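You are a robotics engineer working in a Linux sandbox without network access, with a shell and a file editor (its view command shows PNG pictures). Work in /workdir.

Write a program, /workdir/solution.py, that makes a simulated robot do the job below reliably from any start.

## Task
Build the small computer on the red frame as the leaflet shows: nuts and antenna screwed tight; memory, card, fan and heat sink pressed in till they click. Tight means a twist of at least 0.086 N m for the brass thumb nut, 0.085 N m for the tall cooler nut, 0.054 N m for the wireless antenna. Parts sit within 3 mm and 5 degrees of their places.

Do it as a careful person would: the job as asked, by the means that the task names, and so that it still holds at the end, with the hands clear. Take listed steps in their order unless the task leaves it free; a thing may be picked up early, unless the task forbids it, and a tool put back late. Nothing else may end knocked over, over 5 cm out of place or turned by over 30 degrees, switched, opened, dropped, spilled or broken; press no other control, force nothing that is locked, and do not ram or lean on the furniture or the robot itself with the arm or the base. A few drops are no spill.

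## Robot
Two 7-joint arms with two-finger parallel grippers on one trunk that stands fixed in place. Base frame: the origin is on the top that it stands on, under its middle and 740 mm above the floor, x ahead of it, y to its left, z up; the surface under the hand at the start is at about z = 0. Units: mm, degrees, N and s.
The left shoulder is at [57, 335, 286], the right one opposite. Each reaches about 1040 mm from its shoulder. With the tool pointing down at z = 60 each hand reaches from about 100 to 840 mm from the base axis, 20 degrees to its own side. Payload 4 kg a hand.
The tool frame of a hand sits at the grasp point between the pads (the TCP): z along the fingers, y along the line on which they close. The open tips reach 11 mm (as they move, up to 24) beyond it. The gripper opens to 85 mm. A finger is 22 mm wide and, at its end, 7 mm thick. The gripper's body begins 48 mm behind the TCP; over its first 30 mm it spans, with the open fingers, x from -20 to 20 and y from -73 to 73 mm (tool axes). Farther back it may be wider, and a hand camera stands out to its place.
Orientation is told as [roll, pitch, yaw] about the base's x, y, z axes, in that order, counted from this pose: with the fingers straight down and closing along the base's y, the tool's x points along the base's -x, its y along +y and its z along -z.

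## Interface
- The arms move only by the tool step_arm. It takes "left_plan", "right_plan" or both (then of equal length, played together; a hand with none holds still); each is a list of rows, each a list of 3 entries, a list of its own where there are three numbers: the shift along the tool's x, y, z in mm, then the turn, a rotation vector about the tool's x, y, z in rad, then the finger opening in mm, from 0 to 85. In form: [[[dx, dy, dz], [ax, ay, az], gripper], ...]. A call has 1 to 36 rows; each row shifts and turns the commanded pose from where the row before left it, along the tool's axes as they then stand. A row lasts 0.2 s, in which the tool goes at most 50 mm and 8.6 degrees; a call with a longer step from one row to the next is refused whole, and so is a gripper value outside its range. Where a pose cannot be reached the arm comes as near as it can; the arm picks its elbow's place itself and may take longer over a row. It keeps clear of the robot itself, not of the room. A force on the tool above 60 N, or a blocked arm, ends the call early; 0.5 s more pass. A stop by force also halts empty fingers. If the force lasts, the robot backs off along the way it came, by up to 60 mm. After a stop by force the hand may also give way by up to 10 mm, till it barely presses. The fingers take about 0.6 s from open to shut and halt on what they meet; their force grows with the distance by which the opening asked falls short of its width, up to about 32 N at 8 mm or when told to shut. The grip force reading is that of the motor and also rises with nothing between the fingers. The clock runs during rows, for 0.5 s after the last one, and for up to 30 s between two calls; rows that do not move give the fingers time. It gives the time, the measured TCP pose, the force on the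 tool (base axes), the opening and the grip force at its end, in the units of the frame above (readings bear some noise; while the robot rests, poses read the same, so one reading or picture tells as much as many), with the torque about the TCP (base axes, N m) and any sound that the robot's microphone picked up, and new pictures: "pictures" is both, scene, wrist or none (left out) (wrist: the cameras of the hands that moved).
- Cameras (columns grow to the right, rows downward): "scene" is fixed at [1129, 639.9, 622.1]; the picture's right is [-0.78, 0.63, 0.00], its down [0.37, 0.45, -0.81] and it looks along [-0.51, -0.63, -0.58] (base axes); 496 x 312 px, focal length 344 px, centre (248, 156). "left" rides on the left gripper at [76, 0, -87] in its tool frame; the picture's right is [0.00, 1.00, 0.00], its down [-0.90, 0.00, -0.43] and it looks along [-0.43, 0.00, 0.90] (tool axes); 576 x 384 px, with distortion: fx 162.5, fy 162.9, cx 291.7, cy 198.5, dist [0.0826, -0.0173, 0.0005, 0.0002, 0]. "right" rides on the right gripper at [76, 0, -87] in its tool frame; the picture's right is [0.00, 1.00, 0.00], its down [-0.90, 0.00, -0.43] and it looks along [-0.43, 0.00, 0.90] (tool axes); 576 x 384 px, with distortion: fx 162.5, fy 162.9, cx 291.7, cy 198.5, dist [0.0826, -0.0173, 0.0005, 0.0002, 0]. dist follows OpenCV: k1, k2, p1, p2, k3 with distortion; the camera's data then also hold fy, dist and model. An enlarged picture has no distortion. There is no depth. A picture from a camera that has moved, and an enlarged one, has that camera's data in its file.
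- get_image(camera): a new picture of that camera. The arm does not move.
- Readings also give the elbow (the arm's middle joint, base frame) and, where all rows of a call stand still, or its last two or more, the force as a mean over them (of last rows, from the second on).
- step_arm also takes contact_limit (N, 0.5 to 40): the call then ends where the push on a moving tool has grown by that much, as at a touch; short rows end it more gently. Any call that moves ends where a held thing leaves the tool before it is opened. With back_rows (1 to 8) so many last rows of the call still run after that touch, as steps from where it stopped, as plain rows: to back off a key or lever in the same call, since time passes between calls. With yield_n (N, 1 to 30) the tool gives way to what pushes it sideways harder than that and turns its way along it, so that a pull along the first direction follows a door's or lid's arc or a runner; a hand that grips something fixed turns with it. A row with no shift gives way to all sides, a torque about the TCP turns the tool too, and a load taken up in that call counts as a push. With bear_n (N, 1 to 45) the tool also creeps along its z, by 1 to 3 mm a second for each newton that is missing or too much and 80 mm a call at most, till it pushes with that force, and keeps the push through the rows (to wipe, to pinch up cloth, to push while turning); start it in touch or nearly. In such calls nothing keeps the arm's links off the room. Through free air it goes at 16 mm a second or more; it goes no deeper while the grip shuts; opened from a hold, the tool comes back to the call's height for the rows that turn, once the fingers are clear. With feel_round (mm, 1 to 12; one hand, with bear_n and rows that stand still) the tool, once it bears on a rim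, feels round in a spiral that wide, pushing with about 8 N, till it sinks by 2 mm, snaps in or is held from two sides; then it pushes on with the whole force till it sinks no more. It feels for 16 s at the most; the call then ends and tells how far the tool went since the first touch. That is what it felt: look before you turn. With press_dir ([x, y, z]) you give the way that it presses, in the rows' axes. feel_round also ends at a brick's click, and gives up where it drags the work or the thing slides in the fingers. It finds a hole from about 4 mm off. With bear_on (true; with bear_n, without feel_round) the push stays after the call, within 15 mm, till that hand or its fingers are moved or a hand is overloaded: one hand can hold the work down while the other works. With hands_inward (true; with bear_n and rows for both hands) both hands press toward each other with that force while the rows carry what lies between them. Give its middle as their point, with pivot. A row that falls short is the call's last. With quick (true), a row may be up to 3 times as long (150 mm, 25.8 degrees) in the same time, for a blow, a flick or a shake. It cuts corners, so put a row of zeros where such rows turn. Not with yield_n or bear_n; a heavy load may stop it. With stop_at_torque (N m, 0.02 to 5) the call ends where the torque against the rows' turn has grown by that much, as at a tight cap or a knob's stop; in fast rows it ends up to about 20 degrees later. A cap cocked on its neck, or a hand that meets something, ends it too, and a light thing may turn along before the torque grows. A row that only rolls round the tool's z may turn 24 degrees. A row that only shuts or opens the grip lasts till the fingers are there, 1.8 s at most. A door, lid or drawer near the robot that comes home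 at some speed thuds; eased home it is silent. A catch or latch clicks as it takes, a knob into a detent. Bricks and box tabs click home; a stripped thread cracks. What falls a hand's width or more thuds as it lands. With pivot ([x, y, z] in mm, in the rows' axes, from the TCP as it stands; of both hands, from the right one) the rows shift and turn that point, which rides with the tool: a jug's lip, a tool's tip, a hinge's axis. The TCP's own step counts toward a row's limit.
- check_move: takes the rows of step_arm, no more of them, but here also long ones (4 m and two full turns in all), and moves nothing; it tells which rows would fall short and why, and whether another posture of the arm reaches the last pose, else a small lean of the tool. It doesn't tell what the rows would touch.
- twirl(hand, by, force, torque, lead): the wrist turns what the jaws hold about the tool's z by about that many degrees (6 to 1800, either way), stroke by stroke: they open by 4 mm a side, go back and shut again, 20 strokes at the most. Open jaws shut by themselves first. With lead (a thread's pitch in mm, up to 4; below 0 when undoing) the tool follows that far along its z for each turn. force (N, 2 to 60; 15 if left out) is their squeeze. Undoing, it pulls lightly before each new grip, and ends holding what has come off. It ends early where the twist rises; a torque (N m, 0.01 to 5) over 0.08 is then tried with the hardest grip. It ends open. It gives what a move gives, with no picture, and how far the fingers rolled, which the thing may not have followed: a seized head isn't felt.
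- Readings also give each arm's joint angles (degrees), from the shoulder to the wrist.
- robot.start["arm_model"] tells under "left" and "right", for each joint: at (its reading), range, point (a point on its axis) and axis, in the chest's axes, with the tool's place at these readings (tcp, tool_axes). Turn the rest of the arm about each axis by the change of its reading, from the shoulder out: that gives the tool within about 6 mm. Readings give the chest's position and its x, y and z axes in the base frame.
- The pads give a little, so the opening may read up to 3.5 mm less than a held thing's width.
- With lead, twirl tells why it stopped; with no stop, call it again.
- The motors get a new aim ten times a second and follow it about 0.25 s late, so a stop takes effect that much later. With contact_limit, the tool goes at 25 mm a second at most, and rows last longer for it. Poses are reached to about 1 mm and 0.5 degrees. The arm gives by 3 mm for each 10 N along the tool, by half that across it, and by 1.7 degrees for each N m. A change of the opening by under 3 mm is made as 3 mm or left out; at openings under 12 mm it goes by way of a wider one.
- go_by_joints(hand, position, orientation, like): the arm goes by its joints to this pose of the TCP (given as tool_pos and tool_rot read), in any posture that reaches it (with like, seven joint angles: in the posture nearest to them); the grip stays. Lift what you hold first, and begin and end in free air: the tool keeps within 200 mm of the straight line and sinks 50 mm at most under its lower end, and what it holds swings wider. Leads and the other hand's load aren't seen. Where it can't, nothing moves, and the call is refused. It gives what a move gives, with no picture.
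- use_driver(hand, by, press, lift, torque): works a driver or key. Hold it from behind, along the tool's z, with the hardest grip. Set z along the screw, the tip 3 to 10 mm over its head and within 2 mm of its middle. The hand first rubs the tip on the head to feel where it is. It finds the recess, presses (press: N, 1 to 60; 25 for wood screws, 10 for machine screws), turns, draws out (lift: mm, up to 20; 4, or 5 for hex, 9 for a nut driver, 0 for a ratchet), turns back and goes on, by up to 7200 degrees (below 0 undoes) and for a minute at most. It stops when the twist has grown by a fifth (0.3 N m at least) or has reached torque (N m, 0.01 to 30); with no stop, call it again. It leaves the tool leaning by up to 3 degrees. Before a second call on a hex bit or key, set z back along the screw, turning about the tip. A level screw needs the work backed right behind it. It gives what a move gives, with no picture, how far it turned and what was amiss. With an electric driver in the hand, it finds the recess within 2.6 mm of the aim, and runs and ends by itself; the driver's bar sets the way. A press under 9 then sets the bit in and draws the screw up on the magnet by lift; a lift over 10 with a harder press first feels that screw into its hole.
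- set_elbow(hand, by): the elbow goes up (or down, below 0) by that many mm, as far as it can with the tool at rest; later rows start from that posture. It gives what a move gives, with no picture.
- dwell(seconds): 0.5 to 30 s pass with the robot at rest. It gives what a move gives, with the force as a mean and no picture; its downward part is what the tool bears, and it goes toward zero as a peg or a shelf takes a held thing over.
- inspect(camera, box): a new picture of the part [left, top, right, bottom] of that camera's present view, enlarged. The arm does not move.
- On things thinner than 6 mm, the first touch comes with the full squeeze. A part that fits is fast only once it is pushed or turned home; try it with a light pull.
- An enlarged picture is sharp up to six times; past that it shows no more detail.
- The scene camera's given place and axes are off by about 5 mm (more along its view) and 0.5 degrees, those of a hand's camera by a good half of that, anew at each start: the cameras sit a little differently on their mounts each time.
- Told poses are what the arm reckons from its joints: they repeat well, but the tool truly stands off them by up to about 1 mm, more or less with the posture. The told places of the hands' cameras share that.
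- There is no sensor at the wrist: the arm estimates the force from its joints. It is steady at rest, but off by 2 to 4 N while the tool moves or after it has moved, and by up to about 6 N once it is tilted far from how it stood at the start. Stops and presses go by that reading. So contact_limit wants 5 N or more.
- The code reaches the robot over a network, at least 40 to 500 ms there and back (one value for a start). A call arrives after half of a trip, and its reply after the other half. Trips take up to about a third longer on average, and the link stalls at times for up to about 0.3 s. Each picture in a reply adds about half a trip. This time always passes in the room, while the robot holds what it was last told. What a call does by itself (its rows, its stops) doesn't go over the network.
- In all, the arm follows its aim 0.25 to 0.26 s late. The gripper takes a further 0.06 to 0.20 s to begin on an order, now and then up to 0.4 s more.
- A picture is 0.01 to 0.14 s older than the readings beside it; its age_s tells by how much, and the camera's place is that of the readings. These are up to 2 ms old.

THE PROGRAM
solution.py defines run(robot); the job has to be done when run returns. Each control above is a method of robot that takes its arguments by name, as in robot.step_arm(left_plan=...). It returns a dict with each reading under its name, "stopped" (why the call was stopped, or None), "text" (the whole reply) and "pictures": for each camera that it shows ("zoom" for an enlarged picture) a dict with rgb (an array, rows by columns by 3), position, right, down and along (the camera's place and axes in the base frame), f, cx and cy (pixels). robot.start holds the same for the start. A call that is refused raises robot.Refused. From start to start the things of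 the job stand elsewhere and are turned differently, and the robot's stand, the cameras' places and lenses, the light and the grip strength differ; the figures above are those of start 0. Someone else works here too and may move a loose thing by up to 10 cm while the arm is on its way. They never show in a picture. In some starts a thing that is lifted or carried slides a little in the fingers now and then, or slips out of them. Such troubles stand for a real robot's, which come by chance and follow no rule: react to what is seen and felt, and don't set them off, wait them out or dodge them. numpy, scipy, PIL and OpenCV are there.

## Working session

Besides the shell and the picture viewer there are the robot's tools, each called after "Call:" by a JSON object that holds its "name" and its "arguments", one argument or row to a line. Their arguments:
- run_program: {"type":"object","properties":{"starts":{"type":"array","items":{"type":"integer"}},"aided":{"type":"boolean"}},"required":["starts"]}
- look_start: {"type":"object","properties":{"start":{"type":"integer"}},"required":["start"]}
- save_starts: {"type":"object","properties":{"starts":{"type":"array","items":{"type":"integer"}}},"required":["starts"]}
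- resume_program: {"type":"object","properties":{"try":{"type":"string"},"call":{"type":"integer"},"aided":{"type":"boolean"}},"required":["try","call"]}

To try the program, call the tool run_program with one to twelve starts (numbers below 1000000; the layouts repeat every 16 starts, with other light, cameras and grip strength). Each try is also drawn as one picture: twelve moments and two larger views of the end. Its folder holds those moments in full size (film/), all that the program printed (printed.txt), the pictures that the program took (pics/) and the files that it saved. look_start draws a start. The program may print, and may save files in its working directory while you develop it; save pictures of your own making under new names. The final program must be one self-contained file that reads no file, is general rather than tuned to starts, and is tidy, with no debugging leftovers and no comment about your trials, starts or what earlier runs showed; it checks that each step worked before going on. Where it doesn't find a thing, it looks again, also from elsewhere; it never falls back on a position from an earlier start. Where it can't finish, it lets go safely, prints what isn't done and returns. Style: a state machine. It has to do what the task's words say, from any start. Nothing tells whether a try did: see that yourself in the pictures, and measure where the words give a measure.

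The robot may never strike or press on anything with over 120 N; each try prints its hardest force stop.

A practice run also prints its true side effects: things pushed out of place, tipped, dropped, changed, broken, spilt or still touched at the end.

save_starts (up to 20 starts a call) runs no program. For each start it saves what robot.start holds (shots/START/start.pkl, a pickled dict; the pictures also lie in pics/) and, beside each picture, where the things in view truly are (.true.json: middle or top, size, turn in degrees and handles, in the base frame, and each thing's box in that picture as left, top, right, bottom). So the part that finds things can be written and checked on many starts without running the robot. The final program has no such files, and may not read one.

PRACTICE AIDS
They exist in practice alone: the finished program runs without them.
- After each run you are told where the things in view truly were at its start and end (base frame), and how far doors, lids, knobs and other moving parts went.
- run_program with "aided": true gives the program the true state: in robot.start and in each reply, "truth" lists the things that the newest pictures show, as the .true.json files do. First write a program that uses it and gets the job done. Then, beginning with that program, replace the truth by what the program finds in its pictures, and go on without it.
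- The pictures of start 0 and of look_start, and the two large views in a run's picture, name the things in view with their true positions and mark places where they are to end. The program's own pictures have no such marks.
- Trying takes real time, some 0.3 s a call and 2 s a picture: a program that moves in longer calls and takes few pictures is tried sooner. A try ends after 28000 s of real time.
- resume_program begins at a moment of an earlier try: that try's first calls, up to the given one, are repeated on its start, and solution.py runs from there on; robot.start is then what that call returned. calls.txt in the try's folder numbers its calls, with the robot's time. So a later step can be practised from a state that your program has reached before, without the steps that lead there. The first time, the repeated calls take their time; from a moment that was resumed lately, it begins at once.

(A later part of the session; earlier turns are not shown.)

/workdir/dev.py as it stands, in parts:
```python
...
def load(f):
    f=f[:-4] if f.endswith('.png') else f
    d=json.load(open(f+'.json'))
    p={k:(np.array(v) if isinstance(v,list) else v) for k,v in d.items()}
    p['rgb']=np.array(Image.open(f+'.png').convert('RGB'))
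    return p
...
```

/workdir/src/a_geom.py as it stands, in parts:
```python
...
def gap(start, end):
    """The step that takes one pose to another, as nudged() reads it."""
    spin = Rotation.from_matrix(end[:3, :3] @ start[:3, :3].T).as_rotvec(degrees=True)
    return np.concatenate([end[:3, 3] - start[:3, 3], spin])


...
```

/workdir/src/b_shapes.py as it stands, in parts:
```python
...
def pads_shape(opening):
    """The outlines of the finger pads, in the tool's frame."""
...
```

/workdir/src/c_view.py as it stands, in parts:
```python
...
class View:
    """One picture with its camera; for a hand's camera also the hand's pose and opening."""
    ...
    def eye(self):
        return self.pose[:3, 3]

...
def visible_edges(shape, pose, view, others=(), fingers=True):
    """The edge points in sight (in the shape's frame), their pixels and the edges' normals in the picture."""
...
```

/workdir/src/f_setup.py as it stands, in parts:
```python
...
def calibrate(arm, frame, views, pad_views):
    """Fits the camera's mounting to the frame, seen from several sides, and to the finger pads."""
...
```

View /workdir/v/a.png

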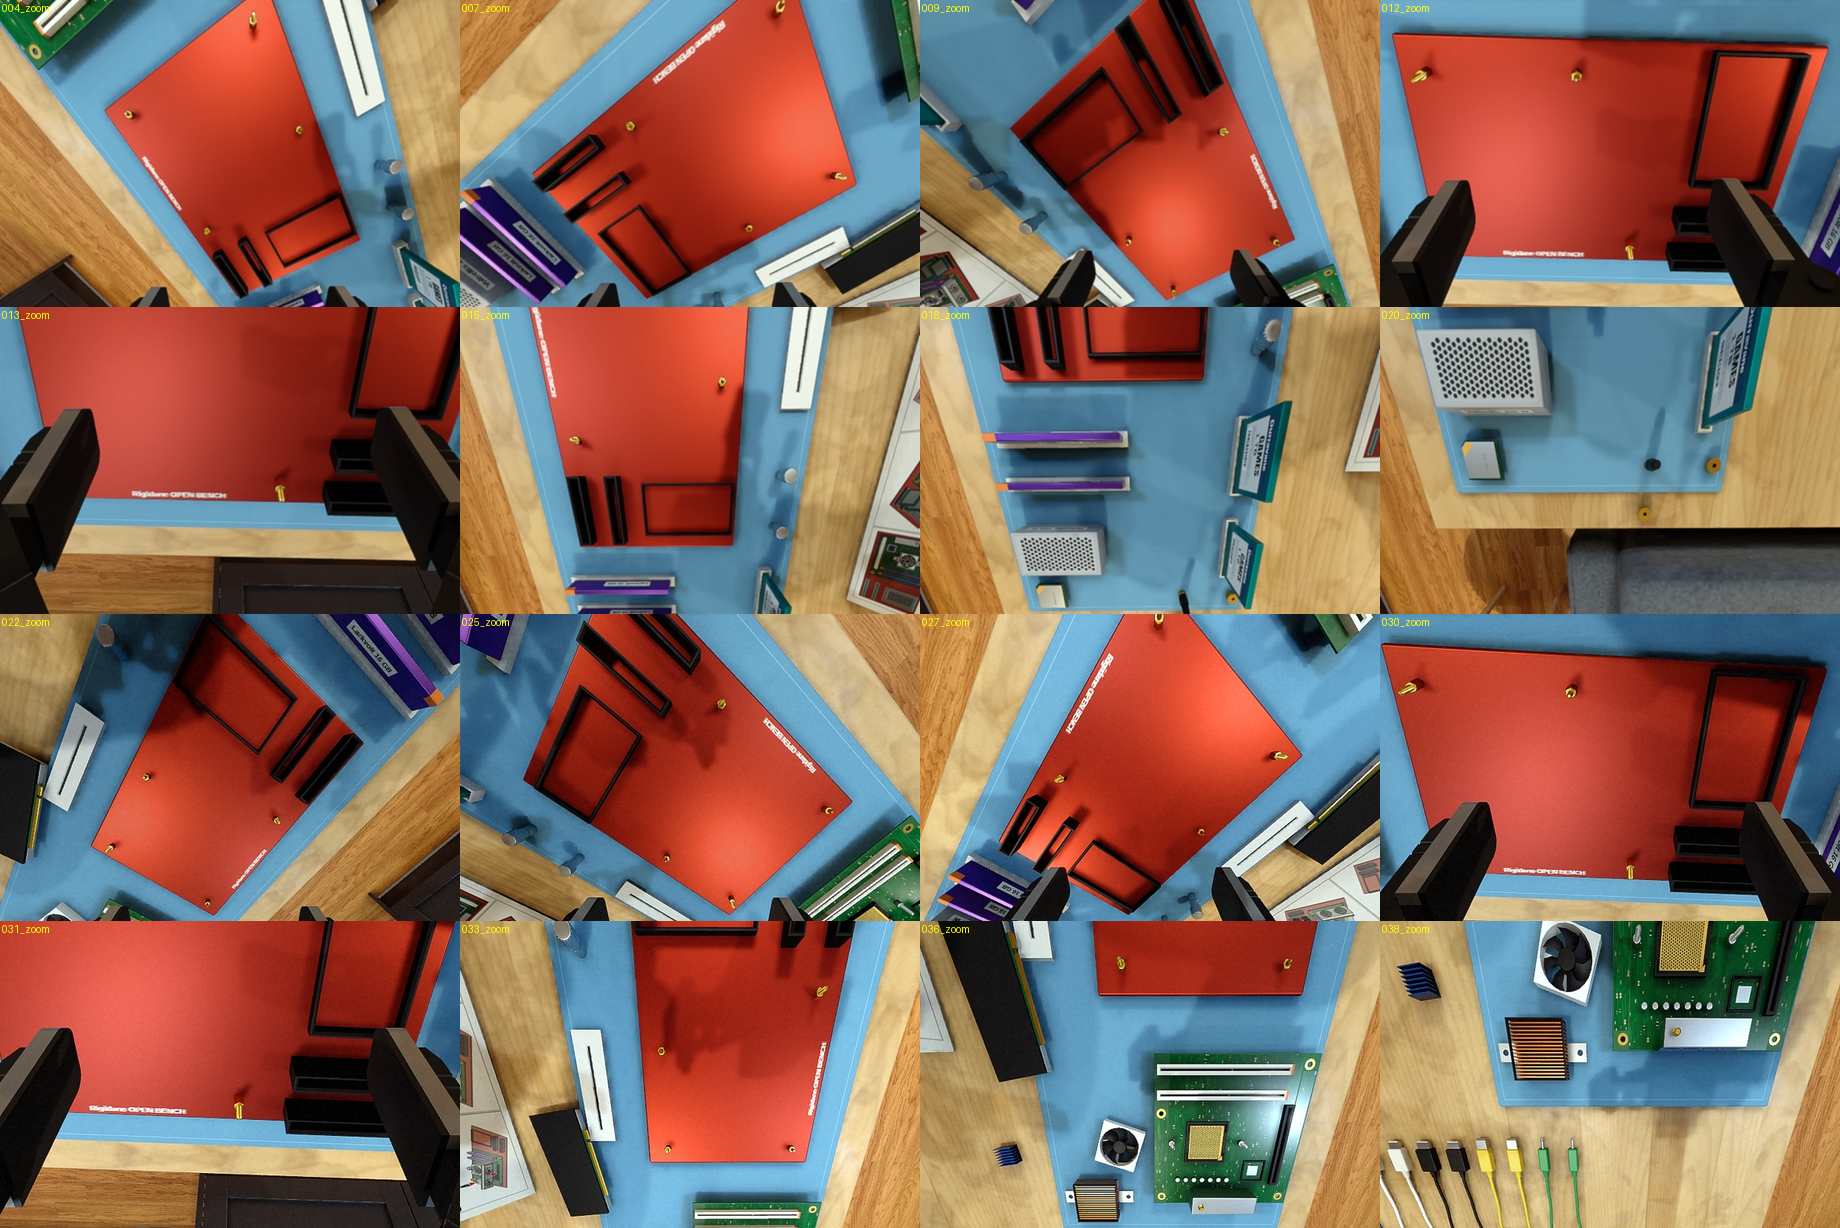

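Call:
{"name": "run_program", "arguments": {
  "starts": [1,2,3,4,5,6,8,11,13,14,15,10],
  "aided": true
}}

```text
start 1: the program ran to its end; ended at 61 s after 30 calls; force stops 0; side effects: none; picture: runs/010_start1/film.png
truly, at the start (base frame, mm): small power supply middle [629.0, 435.0, 26.0], turned -105.0 degrees; mini motherboard middle [675.0, -245.0, 46.0], turned 90.0 degrees; processor chip middle [730.0, 420.0, 19.0], turned 90.0 degrees; copper cooler block middle [515.0, -330.0, 19.0], turned 90.0 degrees; storage drive middle [490.0, 250.0, 56.0], turned 90.0 degrees; storage drive middle [490.0, 355.0, 56.0], turned 90.0 degrees; brass thumb nut middle [468.0, 423.0, 14.0], turned 142.0 degrees; brass thumb nut middle [404.0, 321.0, 8.0], turned 119.0 degrees; tall cooler nut middle [485.0, 95.0, 25.0], turned 90.0 degrees; tall cooler nut middle [485.0, 155.0, 25.0], turned 90.0 degrees; memory module middle [685.0, 230.0, 25.0], turned 90.0 degrees; memory module middle [685.0, 275.0, 25.0], turned 90.0 degrees; cooler fan middle [549.0, -207.0, 14.0], turned -70.0 degrees; chipset heat sink middle [426.0, 5.0, 9.0], turned -90.0 degrees; slim graphics card middle [485.0, -25.0, 38.0], turned 90.0 degrees; wireless antenna middle [545.0, 425.0, 35.0], turned 90.0 degrees
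truly, at the end (base frame, mm): small power supply middle [629.0, 435.0, 26.0], turned -105.0 degrees; mini motherboard middle [675.0, -245.0, 46.0], turned 90.0 degrees; processor chip middle [730.0, 420.0, 19.0], turned 90.0 degrees; copper cooler block middle [515.0, -330.0, 19.0], turned 90.0 degrees; storage drive middle [490.0, 250.0, 56.0], turned 90.0 degrees; storage drive middle [490.0, 355.0, 56.0], turned 90.0 degrees; brass thumb nut middle [468.0, 423.0, 14.0], turned 142.0 degrees; brass thumb nut middle [404.0, 321.0, 8.0], turned 119.0 degrees; tall cooler nut middle [485.0, 95.0, 25.0], turned 90.0 degrees; tall cooler nut middle [485.0, 155.0, 25.0], turned 90.0 degrees; memory module middle [685.0, 230.0, 25.0], turned 90.0 degrees; memory module middle [685.0, 275.0, 25.0], turned 90.0 degrees; cooler fan middle [549.0, -207.0, 14.0], turned -70.0 degrees; chipset heat sink middle [426.0, 5.0, 9.0], turned -90.0 degrees; slim graphics card middle [485.0, -25.0, 38.0], turned 90.0 degrees; wireless antenna middle [545.0, 425.0, 35.0], turned 90.0 degrees

start 2: the program ran to its end; ended at 60 s after 30 calls; force stops 0; side effects: none; picture: runs/010_start2/film.png
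truly, at the start (base frame, mm): small power supply middle [700.0, 250.0, 26.0], turned 90.0 degrees; mini motherboard middle [675.0, -345.0, 46.0], turned 90.0 degrees; processor chip middle [730.0, 320.0, 19.0], turned 90.0 degrees; copper cooler block middle [515.0, -430.0, 19.0], turned 90.0 degrees; storage drive middle [490.0, 150.0, 56.0], turned 90.0 degrees; storage drive middle [490.0, 255.0, 56.0], turned 90.0 degrees; brass thumb nut middle [442.0, 258.0, 7.0], turned -94.0 degrees; brass thumb nut middle [516.0, 289.0, 14.0], turned 91.0 degrees; tall cooler nut middle [485.0, -5.0, 25.0], turned 90.0 degrees; tall cooler nut middle [485.0, 55.0, 25.0], turned 90.0 degrees; memory module middle [685.0, 130.0, 25.0], turned 90.0 degrees; memory module middle [685.0, 175.0, 25.0], turned 90.0 degrees; cooler fan middle [449.0, -343.0, 12.0], turned -89.0 degrees; chipset heat sink middle [509.0, -118.0, 15.0], turned 172.0 degrees; slim graphics card middle [469.0, -210.0, 14.0], turned 3.0 degrees; wireless antenna middle [545.0, 325.0, 35.0], turned 90.0 degrees
truly, at the end (base frame, mm): small power supply middle [700.0, 250.0, 26.0], turned 90.0 degrees; mini motherboard middle [675.0, -345.0, 46.0], turned 90.0 degrees; processor chip middle [730.0, 320.0, 19.0], turned 90.0 degrees; copper cooler block middle [515.0, -430.0, 19.0], turned 90.0 degrees; storage drive middle [490.0, 150.0, 56.0], turned 90.0 degrees; storage drive middle [490.0, 255.0, 56.0], turned 90.0 degrees; brass thumb nut middle [442.0, 258.0, 7.0], turned -94.0 degrees; tall cooler nut middle [485.0, -5.0, 25.0], turned 90.0 degrees; tall cooler nut middle [485.0, 55.0, 25.0], turned 90.0 degrees; memory module middle [685.0, 130.0, 25.0], turned 90.0 degrees; memory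 module middle [685.0, 175.0, 25.0], turned 90.0 degrees; cooler fan middle [449.0, -343.0, 12.0], turned -89.0 degrees; chipset heat sink middle [509.0, -118.0, 15.0], turned 172.0 degrees; slim graphics card middle [469.0, -210.0, 14.0], turned 3.0 degrees; wireless antenna middle [545.0, 325.0, 35.0], turned 90.0 degrees; green audio plug middle [539.0, -548.0, 6.0], turned 0.0 degrees

start 3: the program ran to its end; ended at 60 s after 30 calls; force stops 0; side effects: none; picture: runs/010_start3/film.png
truly, at the start (base frame, mm): small power supply middle [677.0, 392.0, 26.0], turned 19.0 degrees; mini motherboard middle [725.0, -295.0, 46.0], turned 90.0 degrees; processor chip middle [780.0, 370.0, 19.0], turned 90.0 degrees; copper cooler block middle [565.0, -380.0, 19.0], turned 90.0 degrees; storage drive middle [540.0, 200.0, 56.0], turned 90.0 degrees; storage drive middle [540.0, 305.0, 56.0], turned 90.0 degrees; brass thumb nut middle [816.0, 266.0, 14.0], turned -167.0 degrees; brass thumb nut middle [545.0, 403.0, 14.0], turned -20.0 degrees; tall cooler nut middle [535.0, 45.0, 25.0], turned 90.0 degrees; tall cooler nut middle [535.0, 105.0, 25.0], turned 90.0 degrees; memory module middle [735.0, 180.0, 25.0], turned 90.0 degrees; memory module middle [735.0, 225.0, 25.0], turned 90.0 degrees; cooler fan middle [602.0, -300.0, 14.0], turned -88.0 degrees; chipset heat sink middle [500.0, -315.0, 13.0], turned -5.0 degrees; slim graphics card middle [479.0, -219.0, 8.0], turned -89.0 degrees; wireless antenna middle [595.0, 375.0, 35.0], turned 90.0 degrees
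truly, at the end (base frame, mm): small power supply middle [677.0, 392.0, 26.0], turned 19.0 degrees; mini motherboard middle [725.0, -295.0, 46.0], turned 90.0 degrees; processor chip middle [780.0, 370.0, 19.0], turned 90.0 degrees; copper cooler block middle [565.0, -380.0, 19.0], turned 90.0 degrees; storage drive middle [540.0, 200.0, 56.0], turned 90.0 degrees; storage drive middle [540.0, 305.0, 56.0], turned 90.0 degrees; brass thumb nut middle [816.0, 266.0, 14.0], turned -167.0 degrees; brass thumb nut middle [545.0, 403.0, 14.0], turned -20.0 degrees; tall cooler nut middle [535.0, 45.0, 25.0], turned 90.0 degrees; tall cooler nut middle [535.0, 105.0, 25.0], turned 90.0 degrees; memory module middle [735.0, 180.0, 25.0], turned 90.0 degrees; memory module middle [735.0, 225.0, 25.0], turned 90.0 degrees; cooler fan middle [602.0, -300.0, 14.0], turned -88.0 degrees; chipset heat sink middle [500.0, -315.0, 13.0], turned -5.0 degrees; slim graphics card middle [479.0, -219.0, 8.0], turned -89.0 degrees; wireless antenna middle [595.0, 375.0, 35.0], turned 90.0 degrees

start 4: the program crashed; ended at 12 s after 2 calls; force stops 0; side effects: none; picture: runs/010_start4/film.png
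truly, at the start (base frame, mm): small power supply middle [650.0, 300.0, 26.0], turned 90.0 degrees; mini motherboard middle [625.0, -295.0, 46.0], turned 90.0 degrees; processor chip middle [680.0, 370.0, 19.0], turned 90.0 degrees; copper cooler block middle [465.0, -380.0, 19.0], turned 90.0 degrees; storage drive middle [440.0, 200.0, 56.0], turned 90.0 degrees; storage drive middle [440.0, 305.0, 56.0], turned 90.0 degrees; brass thumb nut middle [574.0, 320.0, 14.0], turned 83.0 degrees; brass thumb nut middle [715.0, 129.0, 14.0], turned 87.0 degrees; tall cooler nut middle [435.0, 45.0, 25.0], turned 90.0 degrees; tall cooler nut middle [435.0, 105.0, 25.0], turned 90.0 degrees; memory module middle [635.0, 180.0, 25.0], turned 90.0 degrees; memory module middle [635.0, 225.0, 25.0], turned 90.0 degrees; cooler fan middle [419.0, -279.0, 14.0], turned 58.0 degrees; chipset heat sink middle [578.0, -188.0, 15.0], turned 142.0 degrees; slim graphics card middle [357.0, -145.0, 8.0], turned -83.0 degrees; wireless antenna middle [495.0, 375.0, 35.0], turned 90.0 degrees
truly, at the end (base frame, mm): small power supply middle [650.0, 300.0, 26.0], turned 90.0 degrees; mini motherboard middle [625.0, -295.0, 46.0], turned 90.0 degrees; processor chip middle [680.0, 370.0, 19.0], turned 90.0 degrees; copper cooler block middle [465.0, -380.0, 19.0], turned 90.0 degrees; storage drive middle [440.0, 200.0, 56.0], turned 90.0 degrees; storage drive middle [440.0, 305.0, 56.0], turned 90.0 degrees; brass thumb nut middle [574.0, 320.0, 14.0], turned 83.0 degrees; brass thumb nut middle [715.0, 129.0, 14.0], turned 87.0 degrees; tall cooler nut middle [435.0, 45.0, 25.0], turned 90.0 degrees; tall cooler nut middle [435.0, 105.0, 25.0], turned 90.0 degrees; memory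 module middle [635.0, 180.0, 25.0], turned 90.0 degrees; memory module middle [635.0, 225.0, 25.0], turned 90.0 degrees; cooler fan middle [419.0, -279.0, 14.0], turned 58.0 degrees; chipset heat sink middle [578.0, -188.0, 15.0], turned 142.0 degrees; slim graphics card middle [357.0, -145.0, 8.0], turned -83.0 degrees; wireless antenna middle [495.0, 375.0, 35.0], turned 90.0 degrees
Traceback (most recent call last):
  File "solution.py", line 744, in run
    a.go(*a.sweep(a.aim,g),rest=3)
    ~~~~^^^^^^^^^^^^^^^^^^^^^^^^^^
  File "solution.py", line 645, in go
    raise Trouble(f'the {self.name} arm did not arrive ({stopped or "out of reach"})')
<run_path>.Trouble: the left arm did not arrive (out of reach)

start 5: the program crashed; ended at 11 s after 2 calls; force stops 0; side effects: none; picture: runs/010_start5/film.png
truly, at the start (base frame, mm): small power supply middle [750.0, 300.0, 26.0], turned 90.0 degrees; mini motherboard middle [725.0, -295.0, 46.0], turned 90.0 degrees; processor chip middle [780.0, 370.0, 19.0], turned 90.0 degrees; copper cooler block middle [565.0, -380.0, 19.0], turned 90.0 degrees; storage drive middle [540.0, 200.0, 56.0], turned 90.0 degrees; storage drive middle [540.0, 305.0, 56.0], turned 90.0 degrees; brass thumb nut middle [677.0, 303.0, 14.0], turned -85.0 degrees; brass thumb nut middle [839.0, 300.0, 7.0], turned 91.0 degrees; tall cooler nut middle [535.0, 45.0, 25.0], turned 90.0 degrees; tall cooler nut middle [535.0, 105.0, 25.0], turned 90.0 degrees; memory module middle [735.0, 180.0, 25.0], turned 90.0 degrees; memory module middle [735.0, 225.0, 25.0], turned 90.0 degrees; cooler fan middle [501.0, -232.0, 13.0], turned 156.0 degrees; chipset heat sink middle [576.0, -297.0, 15.0], turned -61.0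 degrees; slim graphics card middle [497.0, -118.0, 36.0], turned 63.0 degrees; wireless antenna middle [595.0, 375.0, 35.0], turned 90.0 degrees
truly, at the end (base frame, mm): small power supply middle [750.0, 300.0, 26.0], turned 90.0 degrees; mini motherboard middle [725.0, -295.0, 46.0], turned 90.0 degrees; processor chip middle [780.0, 370.0, 19.0], turned 90.0 degrees; copper cooler block middle [565.0, -380.0, 19.0], turned 90.0 degrees; storage drive middle [540.0, 200.0, 56.0], turned 90.0 degrees; storage drive middle [540.0, 305.0, 56.0], turned 90.0 degrees; brass thumb nut middle [677.0, 303.0, 14.0], turned -85.0 degrees; brass thumb nut middle [839.0, 300.0, 7.0], turned 91.0 degrees; tall cooler nut middle [535.0, 45.0, 25.0], turned 90.0 degrees; tall cooler nut middle [535.0, 105.0, 25.0], turned 90.0 degrees; memory module middle [735.0, 180.0, 25.0], turned 90.0 degrees; memory module middle [735.0, 225.0, 25.0], turned 90.0 degrees; cooler fan middle [501.0, -232.0, 13.0], turned 156.0 degrees; chipset heat sink middle [576.0, -297.0, 15.0], turned -61.0 degrees; slim graphics card middle [497.0, -118.0, 36.0], turned 63.0 degrees; wireless antenna middle [595.0, 375.0, 35.0], turned 90.0 degrees
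Traceback (most recent call last):
  File "solution.py", line 744, in run
    a.go(*a.sweep(a.aim,g),rest=3)
    ~~~~^^^^^^^^^^^^^^^^^^^^^^^^^^
  File "solution.py", line 645, in go
    raise Trouble(f'the {self.name} arm did not arrive ({stopped or "out of reach"})')
<run_path>.Trouble: the left arm did not arrive (out of reach)

start 6: the program ran to its end; ended at 58 s after 30 calls; force stops 0; side effects: none; picture: runs/010_start6/film.png
truly, at the start (base frame, mm): small power supply middle [700.0, 250.0, 26.0], turned 90.0 degrees; mini motherboard middle [675.0, -345.0, 46.0], turned 90.0 degrees; processor chip middle [730.0, 320.0, 19.0], turned 90.0 degrees; copper cooler block middle [515.0, -430.0, 19.0], turned 90.0 degrees; storage drive middle [490.0, 150.0, 56.0], turned 90.0 degrees; storage drive middle [490.0, 255.0, 56.0], turned 90.0 degrees; brass thumb nut middle [442.0, 239.0, 7.0], turned 80.0 degrees; brass thumb nut middle [566.0, 371.0, 7.0], turned 177.0 degrees; tall cooler nut middle [485.0, -5.0, 25.0], turned 90.0 degrees; tall cooler nut middle [485.0, 55.0, 25.0], turned 90.0 degrees; memory module middle [685.0, 130.0, 25.0], turned 90.0 degrees; memory module middle [685.0, 175.0, 25.0], turned 90.0 degrees; cooler fan middle [400.0, -378.0, 8.0], turned -78.0 degrees; chipset heat sink middle [419.0, -160.0, 9.0], turned -177.0 degrees; slim graphics card middle [462.0, -260.0, 14.0], turned 83.0 degrees; wireless antenna middle [545.0, 325.0, 35.0], turned 90.0 degrees
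truly, at the end (base frame, mm): small power supply middle [700.0, 250.0, 26.0], turned 90.0 degrees; mini motherboard middle [675.0, -345.0, 46.0], turned 90.0 degrees; processor chip middle [730.0, 320.0, 19.0], turned 90.0 degrees; copper cooler block middle [515.0, -430.0, 19.0], turned 90.0 degrees; storage drive middle [490.0, 150.0, 56.0], turned 90.0 degrees; storage drive middle [490.0, 255.0, 56.0], turned 90.0 degrees; brass thumb nut middle [442.0, 239.0, 7.0], turned 80.0 degrees; brass thumb nut middle [566.0, 371.0, 7.0], turned 177.0 degrees; tall cooler nut middle [485.0, -5.0, 25.0], turned 90.0 degrees; tall cooler nut middle [485.0, 55.0, 25.0], turned 90.0 degrees; memory module middle [685.0, 130.0, 25.0], turned 90.0 degrees; memory module middle [685.0, 175.0, 25.0], turned 90.0 degrees; cooler fan middle [400.0, -378.0, 8.0], turned -78.0 degrees; chipset heat sink middle [419.0, -160.0, 9.0], turned -177.0 degrees; slim graphics card middle [462.0, -260.0, 14.0], turned 83.0 degrees; wireless antenna middle [545.0, 325.0, 35.0], turned 90.0 degrees

start 8: the program ran to its end; ended at 59 s after 30 calls; force stops 0; side effects: none; picture: runs/010_start8/film.png
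truly, at the start (base frame, mm): small power supply middle [676.0, 329.0, 26.0], turned 157.0 degrees; mini motherboard middle [725.0, -295.0, 46.0], turned 90.0 degrees; processor chip middle [780.0, 370.0, 19.0], turned 90.0 degrees; copper cooler block middle [565.0, -380.0, 19.0], turned 90.0 degrees; storage drive middle [540.0, 200.0, 56.0], turned 90.0 degrees; storage drive middle [540.0, 305.0, 56.0], turned 90.0 degrees; brass thumb nut middle [629.0, 425.0, 7.0], turned 179.0 degrees; brass thumb nut middle [513.0, 316.0, 14.0], turned -72.0 degrees; tall cooler nut middle [535.0, 45.0, 25.0], turned 90.0 degrees; tall cooler nut middle [535.0, 105.0, 25.0], turned 90.0 degrees; memory module middle [735.0, 180.0, 25.0], turned 90.0 degrees; memory module middle [735.0, 225.0, 25.0], turned 90.0 degrees; cooler fan middle [541.0, -261.0, 14.0], turned -13.0 degrees; chipset heat sink middle [470.0, -242.0, 9.0], turned -45.0 degrees; slim graphics card middle [535.0, -75.0, 38.0], turned 90.0 degrees; wireless antenna middle [595.0, 375.0, 35.0], turned 90.0 degrees
truly, at the end (base frame, mm): small power supply middle [676.0, 329.0, 26.0], turned 157.0 degrees; mini motherboard middle [725.0, -295.0, 46.0], turned 90.0 degrees; processor chip middle [780.0, 370.0, 19.0], turned 90.0 degrees; copper cooler block middle [565.0, -380.0, 19.0], turned 90.0 degrees; storage drive middle [540.0, 200.0, 56.0], turned 90.0 degrees; storage drive middle [540.0, 305.0, 56.0], turned 90.0 degrees; brass thumb nut middle [629.0, 425.0, 7.0], turned 179.0 degrees; brass thumb nut middle [513.0, 316.0, 14.0], turned -72.0 degrees; tall cooler nut middle [535.0, 45.0, 25.0], turned 90.0 degrees; tall cooler nut middle [535.0, 105.0, 25.0], turned 90.0 degrees;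 memory module middle [735.0, 180.0, 25.0], turned 90.0 degrees; memory module middle [735.0, 225.0, 25.0], turned 90.0 degrees; cooler fan middle [541.0, -261.0, 14.0], turned -13.0 degrees; chipset heat sink middle [470.0, -242.0, 9.0], turned -45.0 degrees; slim graphics card middle [535.0, -75.0, 38.0], turned 90.0 degrees; wireless antenna middle [595.0, 375.0, 35.0], turned 90.0 degrees

start 11: the program ran to its end; ended at 58 s after 30 calls; force stops 0; side effects: none; picture: runs/010_start11/film.png
truly, at the start (base frame, mm): small power supply middle [750.0, 300.0, 26.0], turned 90.0 degrees; mini motherboard middle [725.0, -295.0, 46.0], turned 90.0 degrees; processor chip middle [780.0, 370.0, 19.0], turned 90.0 degrees; copper cooler block middle [565.0, -380.0, 19.0], turned 90.0 degrees; storage drive middle [540.0, 200.0, 56.0], turned 90.0 degrees; storage drive middle [540.0, 305.0, 56.0], turned 90.0 degrees; brass thumb nut middle [482.0, 416.0, 8.0], turned 113.0 degrees; brass thumb nut middle [547.0, 388.0, 14.0], turned 140.0 degrees; tall cooler nut middle [535.0, 45.0, 25.0], turned 90.0 degrees; tall cooler nut middle [535.0, 105.0, 25.0], turned 90.0 degrees; memory module middle [735.0, 180.0, 25.0], turned 90.0 degrees; memory module middle [735.0, 225.0, 25.0], turned 90.0 degrees; cooler fan middle [497.0, -278.0, 12.0], turned -33.0 degrees; chipset heat sink middle [615.0, -321.0, 15.0], turned -13.0 degrees; slim graphics card middle [468.0, -140.0, 16.0], turned -103.0 degrees; wireless antenna middle [595.0, 375.0, 35.0], turned 90.0 degrees
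truly, at the end (base frame, mm): small power supply middle [750.0, 300.0, 26.0], turned 90.0 degrees; mini motherboard middle [725.0, -295.0, 46.0], turned 90.0 degrees; processor chip middle [780.0, 370.0, 19.0], turned 90.0 degrees; copper cooler block middle [565.0, -380.0, 19.0], turned 90.0 degrees; storage drive middle [540.0, 200.0, 56.0], turned 90.0 degrees; storage drive middle [540.0, 305.0, 56.0], turned 90.0 degrees; brass thumb nut middle [482.0, 416.0, 8.0], turned 113.0 degrees; brass thumb nut middle [547.0, 388.0, 14.0], turned 140.0 degrees; tall cooler nut middle [535.0, 45.0, 25.0], turned 90.0 degrees; tall cooler nut middle [535.0, 105.0, 25.0], turned 90.0 degrees; memory module middle [735.0, 180.0, 25.0], turned 90.0 degrees; memory module middle [735.0, 225.0, 25.0], turned 90.0 degrees; cooler fan middle [497.0, -278.0, 12.0], turned -33.0 degrees; chipset heat sink middle [615.0, -321.0, 15.0], turned -13.0 degrees; slim graphics card middle [468.0, -140.0, 16.0], turned -103.0 degrees; wireless antenna middle [595.0, 375.0, 35.0], turned 90.0 degrees

start 13: the program ran to its end; ended at 58 s after 30 calls; force stops 0; side effects: none; picture: runs/010_start13/film.png
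truly, at the start (base frame, mm): small power supply middle [750.0, 300.0, 26.0], turned 90.0 degrees; mini motherboard middle [725.0, -295.0, 46.0], turned 90.0 degrees; processor chip middle [780.0, 370.0, 19.0], turned 90.0 degrees; copper cooler block middle [565.0, -380.0, 19.0], turned 90.0 degrees; storage drive middle [540.0, 200.0, 56.0], turned 90.0 degrees; storage drive middle [540.0, 305.0, 56.0], turned 90.0 degrees; brass thumb nut middle [487.0, 316.0, 7.0], turned -95.0 degrees; brass thumb nut middle [626.0, 424.0, 7.0], turned 177.0 degrees; tall cooler nut middle [535.0, 45.0, 25.0], turned 90.0 degrees; tall cooler nut middle [535.0, 105.0, 25.0], turned 90.0 degrees; memory module middle [735.0, 180.0, 25.0], turned 90.0 degrees; memory module middle [735.0, 225.0, 25.0], turned 90.0 degrees; cooler fan middle [597.0, -282.0, 14.0], turned -103.0 degrees; chipset heat sink middle [513.0, -174.0, 15.0], turned 167.0 degrees; slim graphics card middle [535.0, -75.0, 38.0], turned 90.0 degrees; wireless antenna middle [595.0, 375.0, 35.0], turned 90.0 degrees
truly, at the end (base frame, mm): small power supply middle [750.0, 300.0, 26.0], turned 90.0 degrees; mini motherboard middle [725.0, -295.0, 46.0], turned 90.0 degrees; processor chip middle [780.0, 370.0, 19.0], turned 90.0 degrees; copper cooler block middle [565.0, -380.0, 19.0], turned 90.0 degrees; storage drive middle [540.0, 200.0, 56.0], turned 90.0 degrees; storage drive middle [540.0, 305.0, 56.0], turned 90.0 degrees; brass thumb nut middle [487.0, 316.0, 7.0], turned -95.0 degrees; brass thumb nut middle [626.0, 424.0, 7.0], turned 177.0 degrees; tall cooler nut middle [535.0, 45.0, 25.0], turned 90.0 degrees; tall cooler nut middle [535.0, 105.0, 25.0], turned 90.0 degrees; memory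 module middle [735.0, 180.0, 25.0], turned 90.0 degrees; memory module middle [735.0, 225.0, 25.0], turned 90.0 degrees; cooler fan middle [597.0, -282.0, 14.0], turned -103.0 degrees; chipset heat sink middle [513.0, -174.0, 15.0], turned 167.0 degrees; slim graphics card middle [535.0, -75.0, 38.0], turned 90.0 degrees; wireless antenna middle [595.0, 375.0, 35.0], turned 90.0 degrees

start 14: the program ran to its end; ended at 61 s after 30 calls; force stops 0; side effects: none; picture: runs/010_start14/film.png
truly, at the start (base frame, mm): small power supply middle [694.0, 394.0, 26.0], turned 164.0 degrees; mini motherboard middle [725.0, -295.0, 46.0], turned 90.0 degrees; processor chip middle [780.0, 370.0, 19.0], turned 90.0 degrees; copper cooler block middle [565.0, -380.0, 19.0], turned 90.0 degrees; storage drive middle [540.0, 200.0, 56.0], turned 90.0 degrees; storage drive middle [540.0, 305.0, 56.0], turned 90.0 degrees; brass thumb nut middle [687.0, 303.0, 14.0], turned -140.0 degrees; brass thumb nut middle [480.0, 396.0, 8.0], turned -116.0 degrees; tall cooler nut middle [535.0, 45.0, 25.0], turned 90.0 degrees; tall cooler nut middle [535.0, 105.0, 25.0], turned 90.0 degrees; memory module middle [735.0, 180.0, 25.0], turned 90.0 degrees; memory module middle [735.0, 225.0, 25.0], turned 90.0 degrees; cooler fan middle [513.0, -301.0, 14.0], turned 179.0 degrees; chipset heat sink middle [602.0, -190.0, 15.0], turned -110.0 degrees; slim graphics card middle [530.0, -237.0, 14.0], turned 159.0 degrees; wireless antenna middle [595.0, 375.0, 35.0], turned 90.0 degrees
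truly, at the end (base frame, mm): small power supply middle [694.0, 394.0, 26.0], turned 164.0 degrees; mini motherboard middle [725.0, -295.0, 46.0], turned 90.0 degrees; processor chip middle [780.0, 370.0, 19.0], turned 90.0 degrees; copper cooler block middle [565.0, -380.0, 19.0], turned 90.0 degrees; storage drive middle [540.0, 200.0, 56.0], turned 90.0 degrees; storage drive middle [540.0, 305.0, 56.0], turned 90.0 degrees; brass thumb nut middle [687.0, 303.0, 14.0], turned -140.0 degrees; brass thumb nut middle [480.0, 396.0, 8.0], turned -116.0 degrees; tall cooler nut middle [535.0, 45.0, 25.0], turned 90.0 degrees; tall cooler nut middle [535.0, 105.0, 25.0], turned 90.0 degrees; memory module middle [735.0, 180.0, 25.0], turned 90.0 degrees; memory module middle [735.0, 225.0, 25.0], turned 90.0 degrees; cooler fan middle [513.0, -301.0, 14.0], turned 179.0 degrees; chipset heat sink middle [602.0, -190.0, 15.0], turned -110.0 degrees; slim graphics card middle [530.0, -237.0, 14.0], turned 159.0 degrees; wireless antenna middle [595.0, 375.0, 35.0], turned 90.0 degrees

start 15: the program crashed; ended at 24 s after 8 calls; force stops 0; side effects: none; picture: runs/010_start15/film.png
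truly, at the start (base frame, mm): small power supply middle [650.0, 300.0, 26.0], turned 90.0 degrees; mini motherboard middle [625.0, -295.0, 46.0], turned 90.0 degrees; processor chip middle [680.0, 370.0, 19.0], turned 90.0 degrees; copper cooler block middle [465.0, -380.0, 19.0], turned 90.0 degrees; storage drive middle [440.0, 200.0, 56.0], turned 90.0 degrees; storage drive middle [440.0, 305.0, 56.0], turned 90.0 degrees; brass thumb nut middle [420.0, 421.0, 7.0], turned 180.0 degrees; brass thumb nut middle [597.0, 427.0, 8.0], turned 122.0 degrees; tall cooler nut middle [435.0, 45.0, 25.0], turned 90.0 degrees; tall cooler nut middle [435.0, 105.0, 25.0], turned 90.0 degrees; memory module middle [635.0, 180.0, 25.0], turned 90.0 degrees; memory module middle [635.0, 225.0, 25.0], turned 90.0 degrees; cooler fan middle [399.0, -246.0, 13.0], turned -117.0 degrees; chipset heat sink middle [516.0, -217.0, 15.0], turned 102.0 degrees; slim graphics card middle [382.0, -106.0, 12.0], turned -91.0 degrees; wireless antenna middle [495.0, 375.0, 35.0], turned 90.0 degrees
truly, at the end (base frame, mm): small power supply middle [650.0, 300.0, 26.0], turned 90.0 degrees; mini motherboard middle [625.0, -295.0, 46.0], turned 90.0 degrees; processor chip middle [680.0, 370.0, 19.0], turned 90.0 degrees; copper cooler block middle [465.0, -380.0, 19.0], turned 90.0 degrees; storage drive middle [440.0, 200.0, 56.0], turned 90.0 degrees; storage drive middle [440.0, 305.0, 56.0], turned 90.0 degrees; brass thumb nut middle [420.0, 421.0, 7.0], turned 180.0 degrees; brass thumb nut middle [597.0, 427.0, 8.0], turned 122.0 degrees; tall cooler nut middle [435.0, 45.0, 25.0], turned 90.0 degrees; tall cooler nut middle [435.0, 105.0, 25.0], turned 90.0 degrees;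 memory module middle [635.0, 180.0, 25.0], turned 90.0 degrees; memory module middle [635.0, 225.0, 25.0], turned 90.0 degrees; cooler fan middle [399.0, -246.0, 13.0], turned -117.0 degrees; chipset heat sink middle [516.0, -217.0, 15.0], turned 102.0 degrees; slim graphics card middle [382.0, -106.0, 12.0], turned -91.0 degrees; wireless antenna middle [495.0, 375.0, 35.0], turned 90.0 degrees
Traceback (most recent call last):
  File "solution.py", line 744, in run
    a.go(*a.sweep(a.aim,g),rest=3)
    ~~~~^^^^^^^^^^^^^^^^^^^^^^^^^^
  File "solution.py", line 645, in go
    raise Trouble(f'the {self.name} arm did not arrive ({stopped or "out of reach"})')
<run_path>.Trouble: the left arm did not arrive (out of reach)

start 10: the program ran to its end; ended at 59 s after 32 calls; force stops 0; side effects: none; picture: runs/010_start10/film.png
truly, at the start (base frame, mm): small power supply middle [684.0, 229.0, 26.0], turned -79.0 degrees; mini motherboard middle [625.0, -345.0, 46.0], turned 90.0 degrees; processor chip middle [680.0, 320.0, 19.0], turned 90.0 degrees; copper cooler block middle [465.0, -430.0, 19.0], turned 90.0 degrees; storage drive middle [440.0, 150.0, 56.0], turned 90.0 degrees; storage drive middle [440.0, 255.0, 56.0], turned 90.0 degrees; brass thumb nut middle [372.0, 134.0, 8.0], turned -124.0 degrees; brass thumb nut middle [724.0, 63.0, 14.0], turned 130.0 degrees; tall cooler nut middle [435.0, -5.0, 25.0], turned 90.0 degrees; tall cooler nut middle [435.0, 55.0, 25.0], turned 90.0 degrees; memory module middle [635.0, 130.0, 25.0], turned 90.0 degrees; memory module middle [635.0, 175.0, 25.0], turned 90.0 degrees; cooler fan middle [435.0, -275.0, 14.0], turned -77.0 degrees; chipset heat sink middle [366.0, -339.0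, 9.0], turned 17.0 degrees; slim graphics card middle [435.0, -125.0, 38.0], turned 90.0 degrees; wireless antenna middle [495.0, 325.0, 35.0], turned 90.0 degrees
truly, at the end (base frame, mm): small power supply middle [684.0, 229.0, 26.0], turned -79.0 degrees; mini motherboard middle [625.0, -345.0, 46.0], turned 90.0 degrees; processor chip middle [680.0, 320.0, 19.0], turned 90.0 degrees; copper cooler block middle [465.0, -430.0, 19.0], turned 90.0 degrees; storage drive middle [440.0, 150.0, 56.0], turned 90.0 degrees; storage drive middle [440.0, 255.0, 56.0], turned 90.0 degrees; brass thumb nut middle [372.0, 134.0, 8.0], turned -124.0 degrees; brass thumb nut middle [724.0, 63.0, 14.0], turned 130.0 degrees; tall cooler nut middle [435.0, -5.0, 25.0], turned 90.0 degrees; tall cooler nut middle [435.0, 55.0, 25.0], turned 90.0 degrees; memory module middle [635.0, 130.0, 25.0], turned 90.0 degrees; memory module middle [635.0, 175.0, 25.0], turned 90.0 degrees; cooler fan middle [435.0, -275.0, 14.0], turned -77.0 degrees; chipset heat sink middle [366.0, -339.0, 9.0], turned 17.0 degrees; slim graphics card middle [435.0, -125.0, 38.0], turned 90.0 degrees; wireless antenna middle [495.0, 325.0, 35.0], turned 90.0 degrees
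```

```bash
cd /workdir; for s in 4 5 15; do cut -c1-400 runs/010_start$s/calls.txt | tail -3; done; python3 - <<'E'
import pickle,numpy as np
for i in range(16):
    s=pickle.load(open(f'shots/{i}/start.pkl','rb'))
    print(i,s['left_joint angles'],s['left_tool_pos'],s['right_joint angles'],s['right_tool_pos'])
print(s['arm_model']['left'])
E
```

```text
1 10.4 s step_arm
2 11.3 s step_arm
1 9.9 s step_arm
2 10.8 s step_arm
6 19.2 s inspect
7 23.3 s step_arm
8 24.2 s step_arm
0 [-32.0, 24.0, -59.9, 84.3, 20.8, 83.5, 152.0] [469.9, 273.1, 329.5] [8.4, 20.3, -29.7, 79.1, 9.9, 83.3, 142.1] [444.2, -118.5, 336.0]
1 [-41.0, 26.3, -70.5, 87.5, 24.9, 83.7, 149.7] [457.5, 293.0, 324.4] [27.5, 12.8, -15.2, 84.5, 3.4, 83.2, 137.3] [368.8, -76.5, 349.8]
2 [-33.5, 18.4, -69.3, 90.3, 17.3, 83.2, 143.1] [407.2, 215.1, 342.8] [-5.6, 18.7, -42.8, 85.1, 13.0, 81.2, 142.2] [432.5, -155.6, 329.9]
3 [-29.7, 24.6, -58.0, 84.8, 20.9, 82.1, 151.1] [474.0, 265.5, 320.0] [26.7, 12.6, -15.4, 88.1, 3.4, 79.7, 137.6] [367.5, -81.3, 331.1]
4 [138.1, -49.2, 83.4, 95.1, 48.9, 91.7, 123.8] [472.2, 268.2, 269.5] [8.1, 23.8, -31.6, 87.7, 12.8, 72.1, 138.7] [446.0, -109.1, 267.5]
5 [134.9, -48.8, 81.3, 96.1, 48.1, 92.5, 124.8] [463.2, 283.7, 276.3] [5.0, 20.1, -33.8, 79.7, 11.1, 83.6, 141.6] [441.8, -125.0, 337.9]
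6 [-2.5, 11.3, -28.4, 88.5, 5.5, 81.5, 153.8] [415.5, 196.5, 343.9] [-19.1, 32.6, -58.1, 82.6, 27.6, 80.0, 140.3] [502.2, -207.3, 282.4]
7 [-42.6, 33.5, -74.1, 79.7, 32.0, 89.9, 151.4] [494.5, 335.5, 334.1] [9.9, 36.3, -32.2, 69.4, 18.8, 79.3, 139.5] [535.8, -89.2, 261.3]
8 [-43.2, 34.1, -78.0, 94.6, 33.8, 79.4, 140.5] [456.6, 294.2, 274.7] [-6.6, 19.9, -43.9, 88.9, 14.0, 76.8, 141.3] [432.7, -156.2, 303.3]
9 [-30.1, 28.6, -60.1, 91.6, 25.6, 74.9, 146.3] [475.0, 262.4, 268.3] [-9.1, 17.8, -44.4, 87.7, 12.6, 79.6, 143.8] [427.6, -169.1, 323.1]
10 [-5.3, 11.9, -30.3, 95.9, 6.2, 73.8, 153.9] [411.3, 204.6, 302.1] [-11.0, 21.1, -46.4, 97.2, 16.3, 68.5, 140.5] [426.5, -173.1, 258.4]
11 [-41.5, 25.2, -69.7, 86.8, 23.7, 84.4, 151.2] [455.9, 296.2, 331.6] [1.2, 22.3, -39.5, 84.4, 14.2, 78.4, 138.6] [442.6, -124.2, 305.6]
12 [26.3, 31.0, 57.5, 81.1, -26.2, 81.9, -149.0] [532.0, 393.8, 287.2] [29.3, 15.3, -14.8, 89.4, 4.0, 75.8, 135.5] [370.9, -62.5, 306.3]
13 [-29.1, 28.4, -61.1, 86.9, 25.0, 79.6, 146.1] [480.0, 255.7, 294.6] [10.1, 23.8, -30.6, 84.0, 12.2, 75.4, 138.4] [449.2, -98.5, 285.3]
14 [-45.0, 28.4, -78.7, 84.4, 27.8, 89.5, 147.6] [452.7, 300.8, 350.3] [-4.2, 20.2, -41.2, 89.4, 13.7, 75.7, 141.4] [433.7, -152.7, 295.6]
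15 [-30.8, 43.3, -73.0, 84.5, 41.6, 82.5, 136.9] [524.4, 267.5, 250.2] [26.2, 24.4, -11.4, 79.8, 4.8, 76.3, 142.3] [454.7, -66.4, 286.1]
{'at': [-30.79, 43.3, -73.04, 84.53, 41.56, 82.49, 136.87], 'range': [[-175.0, 175.0], [-126.0, 126.0], [-175.0, 175.0], [2.0, 145.0], [-175.0, 175.0], [-117.0, 117.0], [-175.0, 175.0]], 'point': [[60.0, 330.0, -128.3], [57.2, 334.6, 0.0], [177.9, 414.0, 153.1], [299.0, 484.0, 310.4], [447.3, 339.1, 287.5], [524.0, 267.4, 273.8], [524.2, 267.4, 106.3]], 'axis': [[0.0, 0.0, -1.0], [-0.512, 0.859, 0.0], [0.5892, 0.3511, 0.7277], [0.4486, 0.6069, -0.656], [0.7251, -0.6763, -0.1298], [0.6823, 0.7311, 0.0023], [0.0022, 0.0011, -1.0]], 'slides': [False, False, False, False, False, False, False], 'tcp': [524.5, 267.6, -35.7], 'tool_axes': [[-1.0, -0.0019, -0.0022], [-0.0019, 1.0, 0.0011], [0.0022, 0.0011, -1.0]]}
```

```bash
cd /workdir && cat > ds.py <<'E'
import glob,pickle,json,time,sys
for f in sorted(glob.glob('/workdir/src/*.py')): exec(compile(open(f).read(),f,'exec'))
from PIL import Image
np.set_printoptions(precision=2,suppress=True,linewidth=170)
def revive(d,mount=None):
    v=View.__new__(View); v.__dict__.update(d); v.smooth=cv2.GaussianBlur(v.rgb.astype(np.float32),(0,0),0.8); v._tints={}
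    if mount is not None: v.pose=v.told@mount
    return v
SETS={int(f.split('start')[1].split('/')[0]):f for f in sorted(glob.glob('/workdir/runs/*/C.pkl'))}
def load(s): return pickle.load(open(SETS[s],'rb'))
def truth(s):
    out={}
    for f in glob.glob(f'/workdir/shots/{s%16}/pics/*.true.json'):
        for t in json.load(open(f))['things']: out[(t['name'],tuple(t['centre']))]=t
    out.update(load(s)['truth']); return list(out.values())
def overlay(view,items,sc=2,fingers=True,col=(255,0,255)):
    im=cv2.resize(view.rgb,None,fx=sc,fy=sc,interpolation=cv2.INTER_CUBIC)
    for sh,T in items:
        _,px,_=visible_edges(sh,T,view,(),fingers)
        for u,v in (px+.5)*sc-.5: cv2.circle(im,(int(u*16),int(v*16)),12,col,-1,cv2.LINE_AA,4)
    return im
def sheet(ims,cols,out='/workdir/v/a.png'):
    h=max(i.shape[0] for i in ims);w=max(i.shape[1] for i in ims);W=np.zeros((h*((len(ims)+cols-1)//cols),w*cols,3),np.uint8)
    for k,i in enumerate(ims): W[h*(k//cols):h*(k//cols)+i.shape[0],w*(k%cols):w*(k%cols)+i.shape[1]]=i
    Image.fromarray(W).save(out)
def G(T): return gap(np.eye(4),T)
E
cat > t2.py <<'E'
from ds import *
res={}
for s in sorted(SETS):
    C=load(s)
    for n in('left','right'):
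        t=time.time(); vs=[revive(d) for d in C[n]['cal']]; pv=revive(C[n]['pads'])
        e0,f0,s0=calibrate(None,C['frame'],vs,[])
        e,f,su=calibrate(None,C['frame'],vs,[pv])
        print(s,n[0],G(e0),G(f0)[[0,1,2,5]],'|',G(e),G(f)[[0,1,2,5]],'%.2f %.0fs'%(su,time.time()-t)); res[s,n]=(e0,f0)
pickle.dump(res,open('calres.pkl','wb'))
E
python3 t2.py
```

```text
0 l [ 2.49 -1.38  2.11 -0.22  0.29 -0.46] [684.51 -65.02   0.01   0.04] | [ 2.78 -1.02  2.07 -0.17  0.24 -0.48] [684.54 -65.05   0.14   0.06] 0.75 5s
0 r [-2.64  2.29 -6.12 -0.19  0.05 -0.  ] [683.81 -64.8    0.01  -0.03] | [-3.48  3.42 -5.79 -0.    0.22  0.06] [683.79 -64.61  -0.21   0.11] 0.80 6s
1 l [ 0.09  1.53  3.39 -0.09 -0.14 -0.24] [635.2  -14.47   0.02   0.05] | [-0.45  2.8   2.53  0.05 -0.07 -0.13] [635.1  -14.56   1.1    0.02] 0.81 7s
1 r [-0.9   1.78 -2.   -0.2  -0.17 -0.  ] [635.56 -16.32   0.04  -0.36] | [-0.36  2.23 -2.85 -0.19 -0.27 -0.03] [635.56 -16.34   0.99  -0.38] 0.83 6s
2 l [-1.9  -1.27  4.24  0.08  0.53 -0.22] [ 637.11 -113.77   -0.      0.45] | [-1.59 -1.26  3.58  0.03  0.48 -0.23] [ 637.13 -113.79    0.66    0.44] 0.77 5s
2 r [-0.37 -0.48  0.21  0.21 -0.21  0.36] [ 636.08 -115.08   -0.02   -0.09] | [-1.08 -0.16  0.19  0.26 -0.08  0.37] [ 636.1  -115.08   -0.     -0.02] 0.82 5s
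3 l [ 1.11 -2.79 -7.72  0.06  0.26 -0.02] [684.79 -65.01   0.01   0.09] | [ 1.5  -2.47 -7.63  0.12  0.19 -0.02] [684.79 -65.1   -0.03   0.08] 0.75 5s
3 r [-0.45  0.24 -4.88 -0.22 -0.22  0.14] [684.3  -65.56   0.03  -0.32] | [-0.62  1.6  -5.22 -0.05 -0.18  0.13] [684.16 -65.58   0.71  -0.25] 0.81 5s
6 l [ 1.34 -2.98  0.71  0.02  0.05 -0.18] [ 634.85 -114.18   -0.01    0.23] | [ 1.41 -1.78 -0.4   0.13  0.03 -0.14] [ 634.63 -114.29    1.34    0.16] 0.83 6s
6 r [ 2.41 -1.42  2.68 -0.08 -0.18  0.16] [ 634.03 -114.     -0.01   -0.22] | [1.34 0.09 2.41 0.18 0.03 0.21] [ 634.09 -113.98    0.52   -0.12] 0.82 6s
8 l [-2.52  3.05  4.19  0.07  0.3  -0.08] [684.67 -64.78   0.02   0.17] | [-2.07  2.48  3.99 -0.06  0.24 -0.2 ] [684.87 -64.6    0.14   0.25] 0.78 5s
8 r [-0.07  3.09 -4.46  0.05 -0.19  0.51] [684.37 -65.39  -0.    -0.08] | [ 0.95  3.95 -4.84  0.16 -0.38  0.39] [684.25 -65.38   0.45  -0.05] 0.84 5s
10 l [ 0.25 -0.91  5.23 -0.14 -0.    0.13] [ 583.58 -115.75   -0.      0.1 ] | [0.1  0.71 4.42 0.09 0.01 0.21] [ 583.49 -115.89    1.09    0.06] 0.82 5s
10 r [ 1.91 -2.11 -4.03 -0.04 -0.12  0.45] [ 585.75 -115.23   -0.04   -0.24] | [ 2.73 -0.89 -5.26  0.07 -0.27  0.4 ] [ 585.76 -115.21    1.43   -0.24] 0.81 5s
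11 l [-2.61  1.13 -1.99 -0.15  0.23 -0.31] [685.61 -63.44   0.     0.45] | [-2.9   1.4  -1.73 -0.08  0.26 -0.19] [685.41 -63.57  -0.23   0.36] 0.76 5s
11 r [ 0.26  0.17 -0.5  -0.01 -0.09  0.32] [685.44 -64.72   0.02  -0.07] | [ 1.16  0.62 -0.74  0.05 -0.22  0.2 ] [685.45 -64.66   0.42  -0.02] 0.79 4s
12 l [-0.76 -1.21  2.49 -0.2  -0.31  0.62] [534.79 -15.52   0.03  -0.17] | [-0.16  0.24  1.75  0.01 -0.42  0.55] [534.86 -15.62   1.01  -0.14] 0.81 5s
12 r [ 2.39 -1.77  8.65 -0.17  0.18 -0.11] [535.07 -14.26  -0.     0.14] | [ 1.64 -0.64  7.79 -0.03  0.32 -0.05] [535.1  -14.24   1.04   0.18] 0.81 5s
13 l [-0.9   2.37 -2.05  0.14  0.46 -0.15] [685.27 -62.28  -0.01   0.43] | [-1.02  2.55 -1.55  0.21  0.47 -0.1 ] [685.15 -62.34  -0.45   0.39] 0.78 5s
13 r [ 1.91 -0.28 -2.05 -0.19 -0.14  0.09] [685.7  -64.21   0.02  -0.32] | [ 1.34 -1.16 -2.35 -0.33 -0.01  0.05] [685.83 -63.97   0.12  -0.25] 0.82 4s
14 l [ 1.78 -1.76  1.18 -0.36 -0.05 -0.36] [684.03 -64.63  -0.01   0.16] | [ 1.67 -0.74  1.37 -0.15 -0.02 -0.33] [683.92 -64.77   0.23   0.16] 0.76 5s
14 r [-1.61  0.81 -5.73 -0.13 -0.56  0.09] [683.88 -67.09   0.01  -0.12] | [-0.66  1.68 -6.05 -0.   -0.73 -0.  ] [683.82 -67.05   0.52  -0.09] 0.82 5s
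```

```bash
cd /workdir && cat > t3.py <<'E'
from ds import *
res=pickle.load(open('calres.pkl','rb')); ims=[]
for s,n in((12,'right'),(0,'right'),(8,'left')):
    C=load(s); v=revive(C[n]['pads'],res[s,n][0]); im=overlay(v,[(pads_shape(v.opening),v.tool)],3,False,(0,255,0))
    ims+= [im[330:,:560],im[330:,-560:]]
sheet([ims[i] for i in (0,2,4,1,3,5)],3)
E
python3 t3.py
```

```text
(no output)
```

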